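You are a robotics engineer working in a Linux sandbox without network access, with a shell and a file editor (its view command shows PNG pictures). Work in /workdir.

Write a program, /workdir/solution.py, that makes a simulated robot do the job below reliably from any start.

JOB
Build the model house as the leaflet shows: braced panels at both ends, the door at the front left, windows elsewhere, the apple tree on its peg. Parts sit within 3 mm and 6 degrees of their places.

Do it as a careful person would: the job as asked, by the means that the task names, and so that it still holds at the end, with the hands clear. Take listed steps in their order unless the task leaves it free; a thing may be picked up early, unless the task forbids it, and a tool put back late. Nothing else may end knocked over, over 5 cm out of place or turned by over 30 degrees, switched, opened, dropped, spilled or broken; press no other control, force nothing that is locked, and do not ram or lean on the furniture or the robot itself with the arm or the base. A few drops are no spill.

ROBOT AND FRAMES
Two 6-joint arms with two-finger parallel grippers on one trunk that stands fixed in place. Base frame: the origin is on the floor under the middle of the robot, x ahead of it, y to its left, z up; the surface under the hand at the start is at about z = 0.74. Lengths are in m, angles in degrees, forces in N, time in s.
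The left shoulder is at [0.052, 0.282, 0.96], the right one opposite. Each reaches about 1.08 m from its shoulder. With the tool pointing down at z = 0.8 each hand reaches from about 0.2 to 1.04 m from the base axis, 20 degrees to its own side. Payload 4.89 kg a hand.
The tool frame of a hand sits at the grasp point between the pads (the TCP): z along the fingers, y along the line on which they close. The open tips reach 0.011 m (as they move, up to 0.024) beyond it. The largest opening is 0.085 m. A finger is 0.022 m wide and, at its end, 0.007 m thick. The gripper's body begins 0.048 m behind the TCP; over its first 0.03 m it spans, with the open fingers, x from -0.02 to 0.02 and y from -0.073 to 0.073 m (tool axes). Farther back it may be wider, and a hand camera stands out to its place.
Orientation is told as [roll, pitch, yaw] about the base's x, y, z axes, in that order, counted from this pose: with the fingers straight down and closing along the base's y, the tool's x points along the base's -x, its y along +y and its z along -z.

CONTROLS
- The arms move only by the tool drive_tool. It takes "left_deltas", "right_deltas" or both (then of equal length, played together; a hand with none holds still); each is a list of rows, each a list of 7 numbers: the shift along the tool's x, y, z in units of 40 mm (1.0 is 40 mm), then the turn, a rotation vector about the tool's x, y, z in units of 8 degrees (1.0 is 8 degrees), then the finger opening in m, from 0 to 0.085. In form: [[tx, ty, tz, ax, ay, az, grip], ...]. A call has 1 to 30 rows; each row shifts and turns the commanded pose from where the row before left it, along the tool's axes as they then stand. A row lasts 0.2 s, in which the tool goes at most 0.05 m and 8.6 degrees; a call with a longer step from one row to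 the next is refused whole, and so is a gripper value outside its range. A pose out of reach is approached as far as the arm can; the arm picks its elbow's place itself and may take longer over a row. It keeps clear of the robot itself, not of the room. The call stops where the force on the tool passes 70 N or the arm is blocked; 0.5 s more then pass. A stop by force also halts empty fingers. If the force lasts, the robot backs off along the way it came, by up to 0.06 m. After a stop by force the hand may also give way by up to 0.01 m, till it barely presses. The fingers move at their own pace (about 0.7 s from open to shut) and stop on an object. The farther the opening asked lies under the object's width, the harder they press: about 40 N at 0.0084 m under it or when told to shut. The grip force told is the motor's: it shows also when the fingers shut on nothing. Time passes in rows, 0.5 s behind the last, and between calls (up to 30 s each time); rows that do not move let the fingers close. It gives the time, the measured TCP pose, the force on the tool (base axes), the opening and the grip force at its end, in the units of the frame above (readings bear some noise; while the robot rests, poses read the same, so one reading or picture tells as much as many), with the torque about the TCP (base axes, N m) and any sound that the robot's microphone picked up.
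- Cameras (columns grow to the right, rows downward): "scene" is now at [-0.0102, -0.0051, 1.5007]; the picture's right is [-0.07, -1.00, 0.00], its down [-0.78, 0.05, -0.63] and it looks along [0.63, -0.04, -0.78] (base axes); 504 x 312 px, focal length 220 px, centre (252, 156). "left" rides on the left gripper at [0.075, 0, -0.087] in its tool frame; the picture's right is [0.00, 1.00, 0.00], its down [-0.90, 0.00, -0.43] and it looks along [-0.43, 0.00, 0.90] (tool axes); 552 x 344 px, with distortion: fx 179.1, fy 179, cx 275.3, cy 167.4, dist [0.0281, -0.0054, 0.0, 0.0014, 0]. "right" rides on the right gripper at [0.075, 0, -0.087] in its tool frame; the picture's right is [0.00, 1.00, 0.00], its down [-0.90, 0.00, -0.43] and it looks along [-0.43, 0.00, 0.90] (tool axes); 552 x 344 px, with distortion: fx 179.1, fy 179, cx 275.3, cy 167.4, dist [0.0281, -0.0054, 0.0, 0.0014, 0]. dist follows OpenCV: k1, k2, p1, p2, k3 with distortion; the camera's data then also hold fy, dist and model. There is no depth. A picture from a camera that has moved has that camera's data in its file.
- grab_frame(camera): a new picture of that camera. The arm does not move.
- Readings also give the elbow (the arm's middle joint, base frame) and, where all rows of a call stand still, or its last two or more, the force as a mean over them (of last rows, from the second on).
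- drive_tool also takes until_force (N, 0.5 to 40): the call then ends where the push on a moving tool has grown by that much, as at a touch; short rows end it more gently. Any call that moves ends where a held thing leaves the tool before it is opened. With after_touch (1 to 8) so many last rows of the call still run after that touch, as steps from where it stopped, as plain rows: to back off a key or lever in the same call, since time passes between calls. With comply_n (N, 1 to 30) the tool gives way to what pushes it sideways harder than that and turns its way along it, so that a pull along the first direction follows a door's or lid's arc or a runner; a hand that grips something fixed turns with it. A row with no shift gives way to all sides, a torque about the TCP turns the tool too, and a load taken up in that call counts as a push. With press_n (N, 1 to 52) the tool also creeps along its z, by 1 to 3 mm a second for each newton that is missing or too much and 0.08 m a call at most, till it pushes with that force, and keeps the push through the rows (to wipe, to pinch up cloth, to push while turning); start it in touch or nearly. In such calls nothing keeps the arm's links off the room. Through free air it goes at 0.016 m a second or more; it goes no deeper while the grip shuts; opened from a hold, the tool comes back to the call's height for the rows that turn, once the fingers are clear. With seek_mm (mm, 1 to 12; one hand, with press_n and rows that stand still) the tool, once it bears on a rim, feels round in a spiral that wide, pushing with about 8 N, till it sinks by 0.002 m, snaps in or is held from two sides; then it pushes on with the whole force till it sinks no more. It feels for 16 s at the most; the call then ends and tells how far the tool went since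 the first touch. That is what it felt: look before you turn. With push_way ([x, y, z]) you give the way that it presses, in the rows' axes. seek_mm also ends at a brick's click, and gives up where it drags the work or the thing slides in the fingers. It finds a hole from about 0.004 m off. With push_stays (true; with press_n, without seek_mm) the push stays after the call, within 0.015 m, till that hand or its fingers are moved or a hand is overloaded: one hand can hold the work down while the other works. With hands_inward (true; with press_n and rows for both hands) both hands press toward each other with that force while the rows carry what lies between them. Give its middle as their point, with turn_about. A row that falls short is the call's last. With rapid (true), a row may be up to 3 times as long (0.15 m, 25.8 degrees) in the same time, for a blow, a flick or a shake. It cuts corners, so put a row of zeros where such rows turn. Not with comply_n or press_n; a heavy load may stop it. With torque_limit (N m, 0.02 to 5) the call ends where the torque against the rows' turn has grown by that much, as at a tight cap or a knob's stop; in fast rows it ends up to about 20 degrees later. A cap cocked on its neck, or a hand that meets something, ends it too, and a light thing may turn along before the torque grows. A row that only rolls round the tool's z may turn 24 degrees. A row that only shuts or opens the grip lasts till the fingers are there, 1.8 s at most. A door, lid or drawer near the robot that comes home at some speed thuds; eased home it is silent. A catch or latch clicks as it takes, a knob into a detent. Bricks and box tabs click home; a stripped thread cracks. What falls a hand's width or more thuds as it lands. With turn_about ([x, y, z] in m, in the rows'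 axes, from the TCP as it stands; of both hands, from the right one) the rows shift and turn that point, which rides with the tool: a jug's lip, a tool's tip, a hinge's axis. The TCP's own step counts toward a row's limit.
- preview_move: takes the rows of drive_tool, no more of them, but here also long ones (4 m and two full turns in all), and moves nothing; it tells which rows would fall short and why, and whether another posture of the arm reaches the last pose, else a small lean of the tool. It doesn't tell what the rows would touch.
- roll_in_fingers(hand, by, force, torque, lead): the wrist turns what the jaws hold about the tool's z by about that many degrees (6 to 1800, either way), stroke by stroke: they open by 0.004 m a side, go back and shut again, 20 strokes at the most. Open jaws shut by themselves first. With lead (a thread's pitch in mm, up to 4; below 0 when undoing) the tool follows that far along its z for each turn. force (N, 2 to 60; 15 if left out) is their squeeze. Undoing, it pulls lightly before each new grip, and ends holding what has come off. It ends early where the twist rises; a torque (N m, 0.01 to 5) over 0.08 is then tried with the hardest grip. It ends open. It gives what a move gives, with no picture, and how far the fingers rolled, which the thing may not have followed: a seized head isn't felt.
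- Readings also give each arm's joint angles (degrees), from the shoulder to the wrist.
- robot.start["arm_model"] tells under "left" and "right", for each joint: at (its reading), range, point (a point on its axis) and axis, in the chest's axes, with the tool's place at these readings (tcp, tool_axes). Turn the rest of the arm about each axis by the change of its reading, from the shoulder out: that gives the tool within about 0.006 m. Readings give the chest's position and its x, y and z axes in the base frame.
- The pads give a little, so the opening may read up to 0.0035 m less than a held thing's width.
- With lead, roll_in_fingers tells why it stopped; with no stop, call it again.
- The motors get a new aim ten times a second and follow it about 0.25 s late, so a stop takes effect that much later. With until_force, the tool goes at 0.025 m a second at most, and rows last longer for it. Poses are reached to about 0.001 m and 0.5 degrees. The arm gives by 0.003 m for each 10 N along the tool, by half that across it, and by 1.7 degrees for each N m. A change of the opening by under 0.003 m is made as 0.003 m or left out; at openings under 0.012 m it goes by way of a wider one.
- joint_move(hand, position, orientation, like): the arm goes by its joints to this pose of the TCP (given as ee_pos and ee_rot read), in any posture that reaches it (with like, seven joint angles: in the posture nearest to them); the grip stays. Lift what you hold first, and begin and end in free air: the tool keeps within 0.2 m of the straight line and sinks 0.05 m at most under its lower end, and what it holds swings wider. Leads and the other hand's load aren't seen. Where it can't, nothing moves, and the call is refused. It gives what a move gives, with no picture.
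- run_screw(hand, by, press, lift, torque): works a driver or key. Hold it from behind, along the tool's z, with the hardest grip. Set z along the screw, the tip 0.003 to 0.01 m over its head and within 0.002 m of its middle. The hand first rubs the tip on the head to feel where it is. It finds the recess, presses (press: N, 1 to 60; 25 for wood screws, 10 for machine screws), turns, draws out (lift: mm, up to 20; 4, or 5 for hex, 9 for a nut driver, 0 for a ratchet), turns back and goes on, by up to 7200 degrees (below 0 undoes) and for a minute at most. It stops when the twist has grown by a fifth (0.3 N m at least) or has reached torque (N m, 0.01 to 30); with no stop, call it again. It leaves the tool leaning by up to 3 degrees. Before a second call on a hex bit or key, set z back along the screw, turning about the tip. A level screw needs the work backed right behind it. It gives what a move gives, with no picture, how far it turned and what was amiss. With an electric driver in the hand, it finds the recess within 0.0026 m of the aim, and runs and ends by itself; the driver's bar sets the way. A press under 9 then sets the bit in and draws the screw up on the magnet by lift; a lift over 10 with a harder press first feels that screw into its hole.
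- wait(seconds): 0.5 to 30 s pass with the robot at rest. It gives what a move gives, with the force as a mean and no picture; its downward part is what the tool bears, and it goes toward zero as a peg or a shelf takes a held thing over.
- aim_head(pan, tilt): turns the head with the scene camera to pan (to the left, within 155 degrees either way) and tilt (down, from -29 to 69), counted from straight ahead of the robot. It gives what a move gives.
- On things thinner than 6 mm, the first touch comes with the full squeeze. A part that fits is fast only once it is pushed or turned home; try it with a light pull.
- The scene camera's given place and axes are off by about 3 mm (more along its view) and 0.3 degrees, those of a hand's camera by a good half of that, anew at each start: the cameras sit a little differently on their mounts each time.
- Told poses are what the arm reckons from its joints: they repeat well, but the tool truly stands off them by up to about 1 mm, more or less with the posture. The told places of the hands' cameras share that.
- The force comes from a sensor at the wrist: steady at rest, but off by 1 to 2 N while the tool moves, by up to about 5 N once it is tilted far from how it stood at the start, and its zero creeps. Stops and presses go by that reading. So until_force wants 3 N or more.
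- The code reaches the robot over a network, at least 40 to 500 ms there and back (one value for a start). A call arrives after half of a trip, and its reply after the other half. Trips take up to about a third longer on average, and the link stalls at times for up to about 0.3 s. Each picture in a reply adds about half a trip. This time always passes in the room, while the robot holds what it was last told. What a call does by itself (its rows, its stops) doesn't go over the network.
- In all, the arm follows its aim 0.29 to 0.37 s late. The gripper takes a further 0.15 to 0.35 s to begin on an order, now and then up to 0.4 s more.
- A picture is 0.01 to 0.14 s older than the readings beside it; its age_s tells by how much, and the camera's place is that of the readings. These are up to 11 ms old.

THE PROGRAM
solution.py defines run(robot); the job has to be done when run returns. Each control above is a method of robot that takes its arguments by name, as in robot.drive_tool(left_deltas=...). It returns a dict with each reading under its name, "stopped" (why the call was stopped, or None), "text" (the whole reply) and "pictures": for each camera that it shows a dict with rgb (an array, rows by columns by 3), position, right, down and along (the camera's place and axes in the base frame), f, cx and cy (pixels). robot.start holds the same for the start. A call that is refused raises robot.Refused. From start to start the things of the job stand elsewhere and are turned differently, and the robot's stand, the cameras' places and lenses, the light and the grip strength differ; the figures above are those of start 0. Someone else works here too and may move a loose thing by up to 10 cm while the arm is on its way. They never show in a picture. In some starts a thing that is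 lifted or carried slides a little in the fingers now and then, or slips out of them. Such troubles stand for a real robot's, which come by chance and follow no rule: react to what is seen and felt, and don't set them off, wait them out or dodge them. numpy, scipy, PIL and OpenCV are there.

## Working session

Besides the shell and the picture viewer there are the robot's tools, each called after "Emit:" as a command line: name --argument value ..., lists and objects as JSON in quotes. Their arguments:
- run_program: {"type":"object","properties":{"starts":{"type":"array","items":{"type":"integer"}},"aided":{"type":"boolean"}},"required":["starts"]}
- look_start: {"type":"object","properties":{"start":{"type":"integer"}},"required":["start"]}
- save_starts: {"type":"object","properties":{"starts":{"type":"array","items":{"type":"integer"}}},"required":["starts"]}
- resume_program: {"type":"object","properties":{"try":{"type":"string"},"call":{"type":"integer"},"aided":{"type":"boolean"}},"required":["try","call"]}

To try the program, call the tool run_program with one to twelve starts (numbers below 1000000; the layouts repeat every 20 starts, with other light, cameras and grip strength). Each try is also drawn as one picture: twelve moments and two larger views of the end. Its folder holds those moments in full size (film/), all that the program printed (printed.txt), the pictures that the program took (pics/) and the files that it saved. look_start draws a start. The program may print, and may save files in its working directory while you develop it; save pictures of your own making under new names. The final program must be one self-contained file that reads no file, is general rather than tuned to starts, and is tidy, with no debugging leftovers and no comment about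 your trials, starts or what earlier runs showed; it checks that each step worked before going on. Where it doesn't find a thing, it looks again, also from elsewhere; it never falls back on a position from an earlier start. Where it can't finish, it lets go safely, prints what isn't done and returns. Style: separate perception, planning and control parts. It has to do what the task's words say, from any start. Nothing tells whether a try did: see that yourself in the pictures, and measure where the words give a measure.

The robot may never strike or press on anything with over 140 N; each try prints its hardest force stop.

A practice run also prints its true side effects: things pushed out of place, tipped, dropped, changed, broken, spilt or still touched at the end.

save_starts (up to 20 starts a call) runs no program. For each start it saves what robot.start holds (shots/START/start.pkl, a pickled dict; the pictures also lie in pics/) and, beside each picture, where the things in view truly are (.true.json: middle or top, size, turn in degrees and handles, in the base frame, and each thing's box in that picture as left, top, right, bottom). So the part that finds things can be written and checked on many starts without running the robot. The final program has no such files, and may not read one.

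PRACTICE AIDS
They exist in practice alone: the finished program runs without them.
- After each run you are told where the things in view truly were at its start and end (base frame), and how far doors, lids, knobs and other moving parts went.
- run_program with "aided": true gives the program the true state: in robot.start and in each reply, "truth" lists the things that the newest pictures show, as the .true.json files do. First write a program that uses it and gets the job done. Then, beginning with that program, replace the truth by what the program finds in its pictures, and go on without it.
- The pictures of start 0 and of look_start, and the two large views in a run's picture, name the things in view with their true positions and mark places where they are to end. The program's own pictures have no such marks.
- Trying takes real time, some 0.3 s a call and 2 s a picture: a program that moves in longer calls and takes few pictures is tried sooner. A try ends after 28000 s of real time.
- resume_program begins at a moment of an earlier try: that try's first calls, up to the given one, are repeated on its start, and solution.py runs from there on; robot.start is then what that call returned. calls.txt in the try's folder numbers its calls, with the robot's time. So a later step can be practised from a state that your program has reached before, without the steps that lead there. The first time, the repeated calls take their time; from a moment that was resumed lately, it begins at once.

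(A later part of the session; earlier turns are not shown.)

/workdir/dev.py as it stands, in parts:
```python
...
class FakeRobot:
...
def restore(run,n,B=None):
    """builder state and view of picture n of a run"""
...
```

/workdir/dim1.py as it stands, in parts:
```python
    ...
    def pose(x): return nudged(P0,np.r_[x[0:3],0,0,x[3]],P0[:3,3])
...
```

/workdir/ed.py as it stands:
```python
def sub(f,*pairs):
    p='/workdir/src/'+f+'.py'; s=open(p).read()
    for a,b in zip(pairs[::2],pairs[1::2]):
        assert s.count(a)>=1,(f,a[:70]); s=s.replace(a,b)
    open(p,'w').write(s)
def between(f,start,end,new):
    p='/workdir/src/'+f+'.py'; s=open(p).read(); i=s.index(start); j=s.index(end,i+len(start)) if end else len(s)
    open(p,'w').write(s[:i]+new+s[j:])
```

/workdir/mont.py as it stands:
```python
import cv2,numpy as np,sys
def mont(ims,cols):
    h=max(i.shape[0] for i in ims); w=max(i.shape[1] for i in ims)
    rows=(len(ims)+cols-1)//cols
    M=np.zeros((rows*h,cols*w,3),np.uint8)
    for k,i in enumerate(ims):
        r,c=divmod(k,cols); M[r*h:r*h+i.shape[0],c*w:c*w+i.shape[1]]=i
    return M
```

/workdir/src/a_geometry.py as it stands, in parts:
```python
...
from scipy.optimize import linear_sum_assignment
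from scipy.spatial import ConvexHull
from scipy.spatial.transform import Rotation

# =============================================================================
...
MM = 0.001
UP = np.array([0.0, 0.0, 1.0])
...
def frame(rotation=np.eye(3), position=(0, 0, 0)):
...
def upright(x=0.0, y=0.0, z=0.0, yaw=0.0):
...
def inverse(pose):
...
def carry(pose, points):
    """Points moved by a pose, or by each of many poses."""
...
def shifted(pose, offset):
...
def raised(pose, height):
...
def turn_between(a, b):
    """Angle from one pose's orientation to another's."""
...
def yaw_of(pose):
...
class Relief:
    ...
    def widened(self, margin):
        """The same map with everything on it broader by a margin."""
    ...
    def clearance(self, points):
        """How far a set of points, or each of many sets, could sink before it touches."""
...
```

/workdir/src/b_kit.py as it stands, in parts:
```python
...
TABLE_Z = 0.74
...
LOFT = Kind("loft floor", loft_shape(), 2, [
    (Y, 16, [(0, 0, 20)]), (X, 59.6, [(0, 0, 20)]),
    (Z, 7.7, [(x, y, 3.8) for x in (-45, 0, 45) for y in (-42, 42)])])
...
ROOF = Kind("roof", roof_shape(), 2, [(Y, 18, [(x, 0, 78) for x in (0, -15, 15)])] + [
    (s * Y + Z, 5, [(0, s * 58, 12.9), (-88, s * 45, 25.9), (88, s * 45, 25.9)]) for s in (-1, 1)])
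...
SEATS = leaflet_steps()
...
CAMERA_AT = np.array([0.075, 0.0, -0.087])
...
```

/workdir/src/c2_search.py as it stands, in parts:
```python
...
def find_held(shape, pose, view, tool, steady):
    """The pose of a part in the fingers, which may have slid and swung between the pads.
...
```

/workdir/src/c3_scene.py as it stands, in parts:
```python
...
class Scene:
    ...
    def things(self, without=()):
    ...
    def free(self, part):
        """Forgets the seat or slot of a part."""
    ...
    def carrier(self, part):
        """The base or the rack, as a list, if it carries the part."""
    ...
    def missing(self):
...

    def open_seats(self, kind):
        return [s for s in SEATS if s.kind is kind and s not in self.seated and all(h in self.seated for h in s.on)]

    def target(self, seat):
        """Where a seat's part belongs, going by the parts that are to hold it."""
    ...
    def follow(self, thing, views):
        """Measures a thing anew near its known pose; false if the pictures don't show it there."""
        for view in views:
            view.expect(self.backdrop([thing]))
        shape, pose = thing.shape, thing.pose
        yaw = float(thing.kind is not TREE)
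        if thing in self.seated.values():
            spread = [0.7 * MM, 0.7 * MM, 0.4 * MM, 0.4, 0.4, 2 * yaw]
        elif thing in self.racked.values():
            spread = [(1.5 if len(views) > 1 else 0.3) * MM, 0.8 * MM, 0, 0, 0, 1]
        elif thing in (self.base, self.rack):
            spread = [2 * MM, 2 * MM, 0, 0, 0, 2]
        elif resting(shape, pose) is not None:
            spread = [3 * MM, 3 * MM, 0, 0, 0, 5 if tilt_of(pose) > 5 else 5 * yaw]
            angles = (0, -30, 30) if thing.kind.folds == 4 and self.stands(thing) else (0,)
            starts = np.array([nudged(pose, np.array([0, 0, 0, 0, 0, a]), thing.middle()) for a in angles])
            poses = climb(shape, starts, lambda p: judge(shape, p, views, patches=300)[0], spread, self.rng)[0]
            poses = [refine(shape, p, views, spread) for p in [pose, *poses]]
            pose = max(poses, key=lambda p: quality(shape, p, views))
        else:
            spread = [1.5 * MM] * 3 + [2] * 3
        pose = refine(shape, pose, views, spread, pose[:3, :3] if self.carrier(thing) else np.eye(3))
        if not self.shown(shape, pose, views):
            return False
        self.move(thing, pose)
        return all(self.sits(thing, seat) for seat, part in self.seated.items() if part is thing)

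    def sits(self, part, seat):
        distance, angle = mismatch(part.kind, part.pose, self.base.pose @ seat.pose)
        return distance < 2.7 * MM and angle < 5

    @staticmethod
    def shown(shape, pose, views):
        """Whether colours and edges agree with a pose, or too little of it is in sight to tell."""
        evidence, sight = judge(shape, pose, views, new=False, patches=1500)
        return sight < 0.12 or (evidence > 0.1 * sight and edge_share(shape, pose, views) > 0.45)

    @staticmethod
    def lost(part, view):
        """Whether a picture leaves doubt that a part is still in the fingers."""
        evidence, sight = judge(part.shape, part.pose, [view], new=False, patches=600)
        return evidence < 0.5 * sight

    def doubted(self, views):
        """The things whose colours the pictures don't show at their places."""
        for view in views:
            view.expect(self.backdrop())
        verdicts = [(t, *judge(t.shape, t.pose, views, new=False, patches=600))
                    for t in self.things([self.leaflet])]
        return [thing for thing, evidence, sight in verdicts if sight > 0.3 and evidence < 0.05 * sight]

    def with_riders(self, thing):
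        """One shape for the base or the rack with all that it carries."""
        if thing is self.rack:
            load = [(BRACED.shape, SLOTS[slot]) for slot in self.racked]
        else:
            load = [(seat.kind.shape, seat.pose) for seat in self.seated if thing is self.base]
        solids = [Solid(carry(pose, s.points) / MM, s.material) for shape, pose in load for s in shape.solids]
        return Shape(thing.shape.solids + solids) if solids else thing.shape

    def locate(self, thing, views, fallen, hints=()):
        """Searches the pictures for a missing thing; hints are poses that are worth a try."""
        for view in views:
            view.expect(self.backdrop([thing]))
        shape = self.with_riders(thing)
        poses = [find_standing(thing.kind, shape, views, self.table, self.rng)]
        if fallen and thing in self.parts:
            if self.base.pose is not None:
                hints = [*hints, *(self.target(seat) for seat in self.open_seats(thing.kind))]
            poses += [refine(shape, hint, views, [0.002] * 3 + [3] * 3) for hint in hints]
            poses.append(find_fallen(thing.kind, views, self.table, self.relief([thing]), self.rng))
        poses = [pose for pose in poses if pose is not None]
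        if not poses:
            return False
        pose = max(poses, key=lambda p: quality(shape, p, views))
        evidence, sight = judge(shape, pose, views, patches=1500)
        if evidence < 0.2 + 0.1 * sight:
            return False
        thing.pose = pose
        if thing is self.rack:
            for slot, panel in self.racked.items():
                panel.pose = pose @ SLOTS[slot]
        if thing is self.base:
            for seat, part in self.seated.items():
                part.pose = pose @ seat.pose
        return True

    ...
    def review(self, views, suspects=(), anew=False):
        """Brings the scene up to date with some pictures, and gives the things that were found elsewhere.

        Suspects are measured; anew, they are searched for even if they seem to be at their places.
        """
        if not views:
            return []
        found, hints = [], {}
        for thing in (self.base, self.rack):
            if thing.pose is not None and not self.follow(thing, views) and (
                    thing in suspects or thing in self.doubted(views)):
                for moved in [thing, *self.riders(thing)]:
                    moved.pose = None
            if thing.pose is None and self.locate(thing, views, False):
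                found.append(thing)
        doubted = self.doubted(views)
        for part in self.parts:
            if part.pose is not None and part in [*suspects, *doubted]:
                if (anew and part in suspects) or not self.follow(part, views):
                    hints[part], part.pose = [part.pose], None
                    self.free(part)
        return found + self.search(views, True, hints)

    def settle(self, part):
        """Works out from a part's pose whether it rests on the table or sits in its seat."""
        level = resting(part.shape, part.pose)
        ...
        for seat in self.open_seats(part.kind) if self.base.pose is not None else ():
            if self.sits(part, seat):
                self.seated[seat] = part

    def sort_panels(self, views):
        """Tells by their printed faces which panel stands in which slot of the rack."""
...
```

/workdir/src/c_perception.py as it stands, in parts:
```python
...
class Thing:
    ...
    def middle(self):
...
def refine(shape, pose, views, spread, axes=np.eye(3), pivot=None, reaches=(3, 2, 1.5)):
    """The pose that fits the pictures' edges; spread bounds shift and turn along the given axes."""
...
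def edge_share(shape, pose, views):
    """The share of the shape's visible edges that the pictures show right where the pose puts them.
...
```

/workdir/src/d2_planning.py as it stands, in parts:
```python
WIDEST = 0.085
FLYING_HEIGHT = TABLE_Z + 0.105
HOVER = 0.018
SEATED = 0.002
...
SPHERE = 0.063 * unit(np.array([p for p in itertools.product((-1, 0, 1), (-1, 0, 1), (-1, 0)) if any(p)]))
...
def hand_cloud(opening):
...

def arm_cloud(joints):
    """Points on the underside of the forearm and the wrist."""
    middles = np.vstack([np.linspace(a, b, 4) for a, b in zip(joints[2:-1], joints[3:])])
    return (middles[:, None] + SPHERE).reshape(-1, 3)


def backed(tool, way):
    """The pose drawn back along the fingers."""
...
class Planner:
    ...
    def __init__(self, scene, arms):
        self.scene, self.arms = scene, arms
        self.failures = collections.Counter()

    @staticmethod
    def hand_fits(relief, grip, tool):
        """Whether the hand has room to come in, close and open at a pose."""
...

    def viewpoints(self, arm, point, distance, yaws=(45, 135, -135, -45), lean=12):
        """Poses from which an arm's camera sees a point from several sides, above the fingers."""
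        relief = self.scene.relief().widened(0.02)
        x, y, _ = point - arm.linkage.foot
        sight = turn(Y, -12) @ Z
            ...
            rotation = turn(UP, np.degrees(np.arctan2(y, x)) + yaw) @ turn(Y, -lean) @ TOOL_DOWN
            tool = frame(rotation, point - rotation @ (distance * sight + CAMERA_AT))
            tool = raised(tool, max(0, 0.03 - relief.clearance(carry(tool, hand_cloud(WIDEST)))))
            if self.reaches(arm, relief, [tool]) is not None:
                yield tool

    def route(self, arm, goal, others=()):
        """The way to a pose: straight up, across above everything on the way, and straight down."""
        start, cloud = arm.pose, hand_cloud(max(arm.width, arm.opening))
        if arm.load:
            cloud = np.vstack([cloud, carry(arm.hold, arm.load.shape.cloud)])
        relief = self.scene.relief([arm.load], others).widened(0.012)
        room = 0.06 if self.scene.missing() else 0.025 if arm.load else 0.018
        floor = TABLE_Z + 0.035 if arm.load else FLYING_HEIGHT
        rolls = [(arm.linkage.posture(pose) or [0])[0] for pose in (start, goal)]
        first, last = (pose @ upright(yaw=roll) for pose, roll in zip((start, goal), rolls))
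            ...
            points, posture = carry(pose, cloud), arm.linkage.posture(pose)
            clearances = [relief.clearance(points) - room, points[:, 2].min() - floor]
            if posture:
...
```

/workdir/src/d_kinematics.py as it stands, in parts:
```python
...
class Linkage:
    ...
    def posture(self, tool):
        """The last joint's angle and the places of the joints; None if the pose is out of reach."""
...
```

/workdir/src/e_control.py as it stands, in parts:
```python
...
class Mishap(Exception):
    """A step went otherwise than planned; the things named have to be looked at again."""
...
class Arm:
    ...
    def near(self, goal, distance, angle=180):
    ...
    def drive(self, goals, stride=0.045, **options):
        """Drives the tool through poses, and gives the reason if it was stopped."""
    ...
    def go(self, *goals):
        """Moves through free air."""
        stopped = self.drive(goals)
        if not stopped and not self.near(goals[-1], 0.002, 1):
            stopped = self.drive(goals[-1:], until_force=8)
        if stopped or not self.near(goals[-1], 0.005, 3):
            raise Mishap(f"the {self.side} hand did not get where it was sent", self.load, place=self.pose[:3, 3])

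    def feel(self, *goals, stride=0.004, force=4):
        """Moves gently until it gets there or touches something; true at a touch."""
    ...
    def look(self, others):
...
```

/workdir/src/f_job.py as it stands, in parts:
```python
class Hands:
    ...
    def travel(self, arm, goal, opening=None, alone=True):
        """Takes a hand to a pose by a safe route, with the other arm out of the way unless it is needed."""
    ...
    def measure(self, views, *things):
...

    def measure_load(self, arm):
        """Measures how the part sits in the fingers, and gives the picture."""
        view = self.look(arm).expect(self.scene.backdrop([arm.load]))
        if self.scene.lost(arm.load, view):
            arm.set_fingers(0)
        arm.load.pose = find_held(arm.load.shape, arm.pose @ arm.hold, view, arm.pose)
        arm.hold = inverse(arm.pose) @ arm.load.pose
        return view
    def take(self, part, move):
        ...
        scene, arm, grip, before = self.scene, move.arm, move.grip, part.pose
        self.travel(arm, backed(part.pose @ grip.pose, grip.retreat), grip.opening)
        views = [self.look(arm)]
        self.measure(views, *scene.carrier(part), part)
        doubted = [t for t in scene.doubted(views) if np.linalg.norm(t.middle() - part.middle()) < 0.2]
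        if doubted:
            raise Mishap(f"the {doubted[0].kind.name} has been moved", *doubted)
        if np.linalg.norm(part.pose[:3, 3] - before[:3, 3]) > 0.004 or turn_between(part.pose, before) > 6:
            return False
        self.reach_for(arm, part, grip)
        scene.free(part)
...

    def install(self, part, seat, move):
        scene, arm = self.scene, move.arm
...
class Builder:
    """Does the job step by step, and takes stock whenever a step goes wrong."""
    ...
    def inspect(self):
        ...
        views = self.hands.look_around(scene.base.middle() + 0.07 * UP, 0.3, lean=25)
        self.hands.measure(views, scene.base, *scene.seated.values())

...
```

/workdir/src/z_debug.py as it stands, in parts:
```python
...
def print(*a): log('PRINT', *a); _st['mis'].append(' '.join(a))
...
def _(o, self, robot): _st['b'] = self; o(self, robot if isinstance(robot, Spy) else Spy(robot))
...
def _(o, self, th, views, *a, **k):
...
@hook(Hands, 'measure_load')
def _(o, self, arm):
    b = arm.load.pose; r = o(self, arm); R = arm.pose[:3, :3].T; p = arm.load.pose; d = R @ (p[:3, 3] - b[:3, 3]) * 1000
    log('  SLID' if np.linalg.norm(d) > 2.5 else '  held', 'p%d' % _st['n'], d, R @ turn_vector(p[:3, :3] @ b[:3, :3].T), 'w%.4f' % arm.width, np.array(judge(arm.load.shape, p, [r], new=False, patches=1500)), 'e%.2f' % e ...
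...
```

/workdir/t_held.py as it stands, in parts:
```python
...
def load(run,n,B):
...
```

View /workdir/v/a.png

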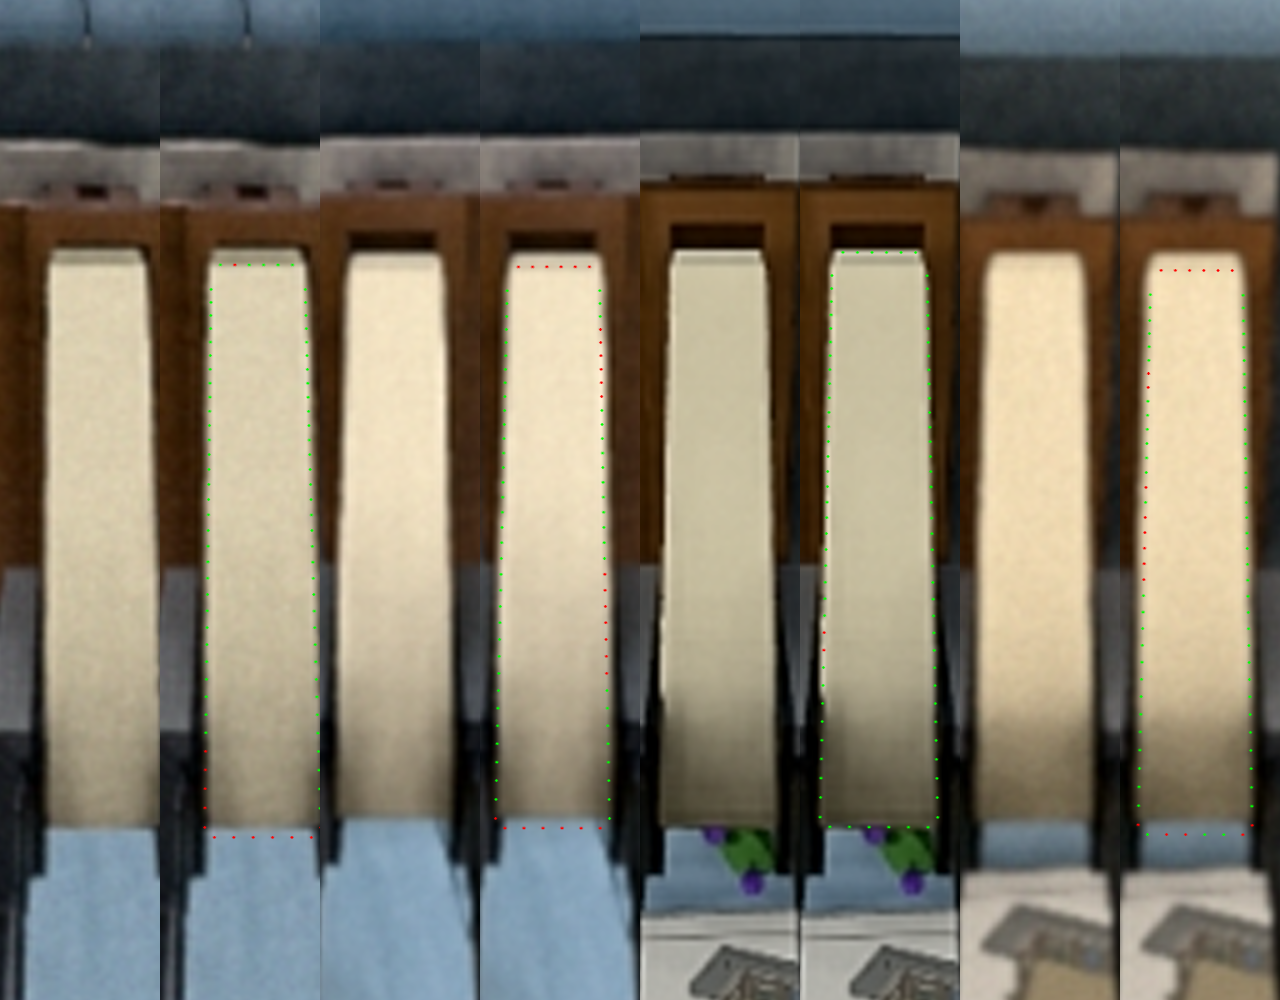

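```bash
cd /workdir && python - <<'EOF'
from ed import *
# scene
sub('c3_scene','''        if thing in self.seated.values():
            spread = [0.7 * MM, 0.7 * MM, 0.4 * MM, 0.4, 0.4, 2 * yaw]
        elif thing in self.racked.values():
            spread = [(1.5 if len(views) > 1 else 0.3) * MM, 0.8 * MM, 0, 0, 0, 1]
        elif thing in (self.base, self.rack):
            spread = [2 * MM, 2 * MM, 0, 0, 0, 2]
''','''        if self.carrier(thing):
            spread = [0.8 * MM, 0.8 * MM, 0, 0, 0, 1.5 * yaw]
        elif thing in (self.base, self.rack):
            spread = np.array([0.6 * MM, 0.6 * MM, 0, 0, 0, 0.3]) * len(views)
''','''        pose = refine(shape, pose, views, spread, pose[:3, :3] if self.carrier(thing) else np.eye(3))
''','''        pose = refine(shape, pose, views, spread)
''','''                    for t in self.things([self.leaflet])]
''','''                    for t in self.things([self.leaflet, *self.covered()])]
''','''    def open_seats(self, kind):''','''    def covered(self):
        """The seated parts that the loft floor or the roof holds in place and shades."""
        lid = max((SEATS.index(seat) for seat in self.seated if seat.kind in (LOFT, ROOF)), default=0)
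        return [self.seated[seat] for seat in SEATS[:lid] if seat in self.seated]

    def open_seats(self, kind):''',
'''        if evidence < 0.2 + 0.1 * sight:
''','''        if evidence < 0.2 + 0.1 * sight or edge_share(shape, pose, views) < 0.36:
''','''        doubted = self.doubted(views)
        for part in self.parts:
            if part.pose is not None and part in [*suspects, *doubted]:
                if (anew and part in suspects) or not self.follow(part, views):
                    hints[part], part.pose = [part.pose], None
                    self.free(part)
''','''        doubted = self.doubted(views)
        for part in self.parts[::-1]:
            if part.pose is not None and part in [*suspects, *doubted]:
                if (anew and part in suspects) or not self.follow(part, views):
                    hints[part], part.pose = [part.pose], None
                    self.free(part)
                    doubted = self.doubted(views)
''','''            if self.sits(part, seat):
                self.seated[seat] = part
''','''            if self.sits(part, seat):
                part.pose = upright(*part.pose[:2, 3], TABLE_Z + seat.pose[2, 3], yaw_of(part.pose))
                self.seated[seat] = part
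''')
# planner
sub('d2_planning','''    @staticmethod
    def reaches(arm, relief, tools):
        """The last joint's angle if the arm can take all of these poses, else None."""
        postures = [arm.linkage.posture(tool) for tool in tools]
        if any(p is None or abs(p[0]) > 168 or relief.clearance(arm_cloud(p[1])) < 0.005 for p in postures):
            return None
        return postures[0][0]
''','''    def reaches(self, arm, relief, tools):
        """The last joint's angle if the arm can take all of these poses while the other is parked, else None."""
        postures = [arm.linkage.posture(tool) for tool in tools]
        if any(p is None or abs(p[0]) > 168 or relief.clearance(arm_cloud(p[1])) < 0.005
               or cdist(spine(p[1]), self.parked[-arm.sign]).min() < 0.26 for p in postures):
            return None
        return postures[0][0]
''','''        self.failures = collections.Counter()
''','''        self.parked = {arm.sign: spine(arm.linkage.posture(arm.home)[1]) for arm in arms}
        self.failures = collections.Counter()
''','''def arm_cloud(joints):
    """Points on the underside of the forearm and the wrist."""
    middles = np.vstack([np.linspace(a, b, 4) for a, b in zip(joints[2:-1], joints[3:])])
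    return (middles[:, None] + SPHERE).reshape(-1, 3)
''','''def spine(joints):
    """Points along the links between some joints."""
    return np.linspace(joints[:-1], joints[1:], 5).reshape(-1, 3)


def arm_cloud(joints):
    """Points on the underside of the forearm and the wrist."""
    return (spine(joints[2:])[:, None] + SPHERE).reshape(-1, 3)
''','''    def viewpoints(self, arm, point, distance, yaws=(45, 135, -135, -45), lean=12):
        """Poses from which an arm's camera sees a point from several sides, above the fingers."""
        relief = self.scene.relief().widened(0.02)
''','''    def airspace(self, without=(), more=()):
        """The relief that a hand keeps above in flight; a missing thing may lie on top of anything."""
        relief = self.scene.relief(without, more).widened(0.012)
        size = 1.4 * max((thing.shape.radius for thing in self.scene.missing()), default=0)
        if size:
            piled = np.minimum(relief.widened(size / 3).heights + size, TABLE_Z + 0.25)
            relief.heights = np.maximum(relief.heights, piled)
        return relief

    def aloft(self, arm, relief, tool):
        """The pose raised until the empty hand is well clear; None if the arm can't take it."""
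        tool = raised(tool, max(0, 0.022 - relief.clearance(carry(tool, EMPTY_HAND))))
        return None if self.reaches(arm, relief, [tool]) is None else tool

    def side_view(self, arm, tool):
        """A pose that is turned crosswise to another one, for a second look at what lies below it; or None."""
        relief = self.airspace()
        poses = [self.aloft(arm, relief, tool @ upright(yaw=angle)) for angle in (-80, 80)]
        roll = (arm.linkage.posture(tool) or [0])[0]
        poses = [pose for pose in poses if pose is not None and abs(arm.linkage.posture(pose)[0] - roll) < 120]
        return min(poses, key=lambda pose: turn_between(pose, arm.pose), default=None)

    def viewpoints(self, arm, point, distance, yaws=(45, 135, -135, -45), lean=12):
        """Poses from which an arm's camera sees a point from several sides, above the fingers."""
        relief = self.airspace()
''','''            tool = frame(rotation, point - rotation @ (distance * sight + CAMERA_AT))
            tool = raised(tool, max(0, 0.03 - relief.clearance(carry(tool, hand_cloud(WIDEST)))))
            if self.reaches(arm, relief, [tool]) is not None:
                yield tool
''','''            tool = self.aloft(arm, relief, frame(rotation, point - rotation @ (distance * sight + CAMERA_AT)))
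            if tool is not None:
                yield tool
''','''        start, cloud = arm.pose, hand_cloud(max(arm.width, arm.opening))
        if arm.load:
            cloud = np.vstack([cloud, carry(arm.hold, arm.load.shape.cloud)])
        relief = self.scene.relief([arm.load], others).widened(0.012)
        room = 0.06 if self.scene.missing() else 0.025 if arm.load else 0.018
        floor = TABLE_Z + 0.035 if arm.load else FLYING_HEIGHT
''','''        start, cloud, floor = arm.pose, EMPTY_HAND, FLYING_HEIGHT
        if arm.load:
            cloud, floor = np.vstack([hand_cloud(arm.width), carry(arm.hold, arm.load.shape.cloud)]), TABLE_Z + 0.035
        relief = self.airspace([arm.load], others)
''','relief.clearance(points) - room','relief.clearance(points) - 0.022',
'''def spine(joints):''','''EMPTY_HAND = np.vstack([hand_cloud(opening) for opening in (0, 0.03, 0.06, WIDEST)])


def spine(joints):''')
sub('a_geometry','from scipy.spatial import ConvexHull\n','from scipy.spatial import ConvexHull\nfrom scipy.spatial.distance import cdist\n')
# control
sub('e_control','''        """Moves through free air."""
        stopped = self.drive(goals)
        if not stopped and not self.near(goals[-1], 0.002, 1):
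            stopped = self.drive(goals[-1:], until_force=8)
        if stopped or not self.near(goals[-1], 0.005, 3):
            raise Mishap(f"the {self.side} hand did not get where it was sent", self.load, place=self.pose[:3, 3])
''','''        """Moves through free air; if it can't get there, it goes back the way it came."""
        way = [self.pose, *goals]
        stopped = self.drive(goals)
        if not stopped and not self.near(goals[-1], 0.002, 1) and self.near(goals[-1], 0.02, 8):
            stopped = self.drive(goals[-1:], until_force=8)
        if stopped or not self.near(goals[-1], 0.005, 3):
            place = self.pose[:3, 3]
            nearest = np.argmin([np.linalg.norm(p[:3, 3] - place) + MM * turn_between(p, self.pose) for p in way])
            self.drive(way[:max(nearest, 1)][::-1])
            raise Mishap(f"the {self.side} hand did not get where it was sent", self.load, place=place)
''')
sub('f_job','''    def measure_load(self, arm):
        """Measures how the part sits in the fingers, and gives the picture."""
''','''    def check_around(self, views, point):
        """Makes sure that the things near a point are still in their places."""
        doubted = [t for t in self.scene.doubted(views) if np.linalg.norm(t.middle() - point) < 0.2]
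        doubted = [t for t in doubted if all(t is not arm.load for arm in self.arms)]
        if doubted:
            raise Mishap(f"the {doubted[0].kind.name} has been moved", *doubted)

    def measure_load(self, arm, doubt=1.0):
        """Measures how the part sits in the fingers, and gives the picture; with little doubt only slides count."""
''','''        arm.load.pose = find_held(arm.load.shape, arm.pose @ arm.hold, view, arm.pose)
''','''        steady = doubt * np.array([0.4 * MM, 0.25 * MM, 0.4 * MM, 0.2, 0.3, 0.2])
        arm.load.pose = find_held(arm.load.shape, arm.pose @ arm.hold, view, arm.pose, steady)
''','''        self.travel(arm, backed(part.pose @ grip.pose, grip.retreat), grip.opening)
        views = [self.look(arm)]
        self.measure(views, *scene.carrier(part), part)
        doubted = [t for t in scene.doubted(views) if np.linalg.norm(t.middle() - part.middle()) < 0.2]
        if doubted:
            raise Mishap(f"the {doubted[0].kind.name} has been moved", *doubted)
        if np.linalg.norm(part.pose[:3, 3] - before[:3, 3]) > 0.004 or turn_between(part.pose, before) > 6:
            return False
''','''        above, views = backed(part.pose @ grip.pose, grip.retreat), []
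        for tool in (self.planner.side_view(arm, above), above):
            if tool is not None:
                self.travel(arm, tool, grip.opening)
                views.append(self.look(arm))
        self.measure(views, *scene.carrier(part), part)
        self.check_around(views[-1:], part.middle())
        if np.linalg.norm(part.pose[:3, 3] - before[:3, 3]) > 0.006 or turn_between(part.pose, before) > 6:
            return False
        if not self.planner.hand_fits(scene.relief([part]).widened(0.001), grip, part.pose @ grip.pose):
            return False
''')
between('f_job','''    @staticmethod
    def lower(''','    def install(','''    @staticmethod
    def lower(arm, goal, entry):
        """Lines the load up just above its seat and lowers it until it bears on something; gives its height then."""
        part, tool = arm.load, goal @ inverse(arm.hold)
        if not (arm.feel(raised(tool, entry + 0.007), stride=0.005)
                or arm.feel(raised(tool, entry + 0.0035), raised(tool, -0.01))):
            raise Mishap(f"nothing bears the {part.kind.name} at its place", part)
        if SEATED < part.pose[2, 3] - goal[2, 3] < entry - 0.003:
            arm.drive([arm.pose] * 8, press_n=7, comply_n=2)
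        return part.pose[2, 3] - goal[2, 3]

    def insert(self, arm, seat, twin):
        """Brings the load into its seat, as that twin of its pose."""
        scene, part = self.scene, arm.load
        self.travel(arm, raised(scene.target(seat) @ twin @ inverse(arm.hold), seat.entry + HOVER))
        for count, (along, across) in enumerate(self.TRIALS):
            views = [self.measure_load(arm, 0.05 if count else 1.0)]
            self.measure(views, scene.base)
            self.check_around(views, part.middle())
            goal, tool = scene.target(seat) @ twin, arm.pose
            offset = along * np.cross(tool[:3, 1], tool[:3, 2] * UP) / max(abs(tool[2, 2]), 0.5) + across * tool[:3, 1]
            if part.pose[2, 3] - goal[2, 3] < seat.entry + 0.004:
                arm.go(raised(tool, goal[2, 3] + seat.entry + 0.01 - part.pose[2, 3]))
            height = self.lower(arm, shifted(goal, MM * offset * (1, 1, 0)), seat.entry)
            if height < SEATED:
                return
            arm.go(raised(arm.pose, max(seat.entry + 0.012 - height, 0.005)))
        raise Mishap(f"the {part.kind.name} does not go into its place", part, scene.base)

''')
sub('f_job','''        self.hands.measure(views, scene.base, *scene.seated.values())''','''        self.hands.measure(views, scene.base, *(p for p in scene.parts if p not in scene.covered()))''')
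sub('z_debug',"def _(o, self, arm):\n    b = arm.load.pose; r = o(self, arm);","def _(o, self, arm, *a):\n    b = arm.load.pose; r = o(self, arm, *a);")
EOF
cat > t_g.py <<'EOF'
from dev import *
B=Builder(FakeRobot(1)); P=B.planner
for n in (130,131,132,133,134):
    v=restore('011_start1',n,B); a=B.hands.arms[v.arm]; print(n,a.side,a.pose[:3,3],cdist(spine(a.linkage.posture(a.pose)[1]),P.parked[-a.sign]).min())
for run in ('011_start0','011_start1','011_start2','011_start3'):
    D=[]
    for n in range(1,116):
        v=restore(run,n,B); a=B.hands.arms[v.arm]; p=a.linkage.posture(a.pose)
        if p: D.append(cdist(spine(p[1]),P.parked[-a.sign]).min())
    print(run,np.sort(D)[:5])
EOF
python t_g.py; grep -m3 -B1 -A12 "call 458\|^458" runs/011_start1/calls.txt | cut -c1-250 | head -8
```

```text
130 left [0.6 0.1 0.9] 0.40797037987161433
131 right [ 0.72 -0.21  0.88] 0.47037611646425304
132 right [ 0.73 -0.21  0.88] 0.4633873827868061
133 right [ 0.72 -0.21  0.88] 0.4818154728884684
134 right [ 0.72 -0.21  0.88] 0.4903266447218418
011_start0 [0.35 0.35 0.36 0.36 0.36]
011_start1 [0.3  0.34 0.35 0.35 0.35]
011_start2 [0.22 0.24 0.24 0.28 0.29]
011_start3 [0.23 0.31 0.31 0.33 0.33]
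457 1010.4 s drive_tool
458 1011.3 s drive_tool
459 1012.2 s drive_tool
460 1013.7 s drive_tool
461 1014.6 s drive_tool
462 1016.0 s drive_tool
463 1017.0 s drive_tool
464 1018.4 s drive_tool
```

```bash
cd /workdir; ls; wc -l src/*.py; cat build.py
```

```text
anal1.py
build.py
cal0.py
cal1.py
cal2.py
cal3.py
colem.py
colfit.py
dev.py
dim1.py
dim2.py
dimfit.py
ed.py
geo.py
lib0.py
meas.py
mkres.py
mont.py
mount0.pkl
pics
runs
shots
solution.py
src
src_bak1
start0
t1.py
t_g.py
t_held.py
t_held2.py
t_loc.py
t_plan.py
t_surv.py
up.py
v
   335 src/a_geometry.py
    35 src/b2_colours.py
   186 src/b_kit.py
   199 src/c2_search.py
   241 src/c3_scene.py
   276 src/c_perception.py
   350 src/d2_planning.py
    57 src/d_kinematics.py
   109 src/e_control.py
   368 src/f_job.py
    82 src/z_debug.py
  2238 total
import glob,sys
F=sorted(glob.glob('/workdir/src/[a-y]*.py'),key=lambda f:(f.split('/')[-1][0],f.split('/')[-1][1]!='_',f))
if 'final' not in sys.argv: F+=['/workdir/src/z_debug.py']+[a for a in sys.argv[1:]]
s=''.join(open(f).read() for f in F); compile(s,'solution.py','exec'); open('/workdir/solution.py','w').write(s); print(len(s.split('\n')),'lines')
```

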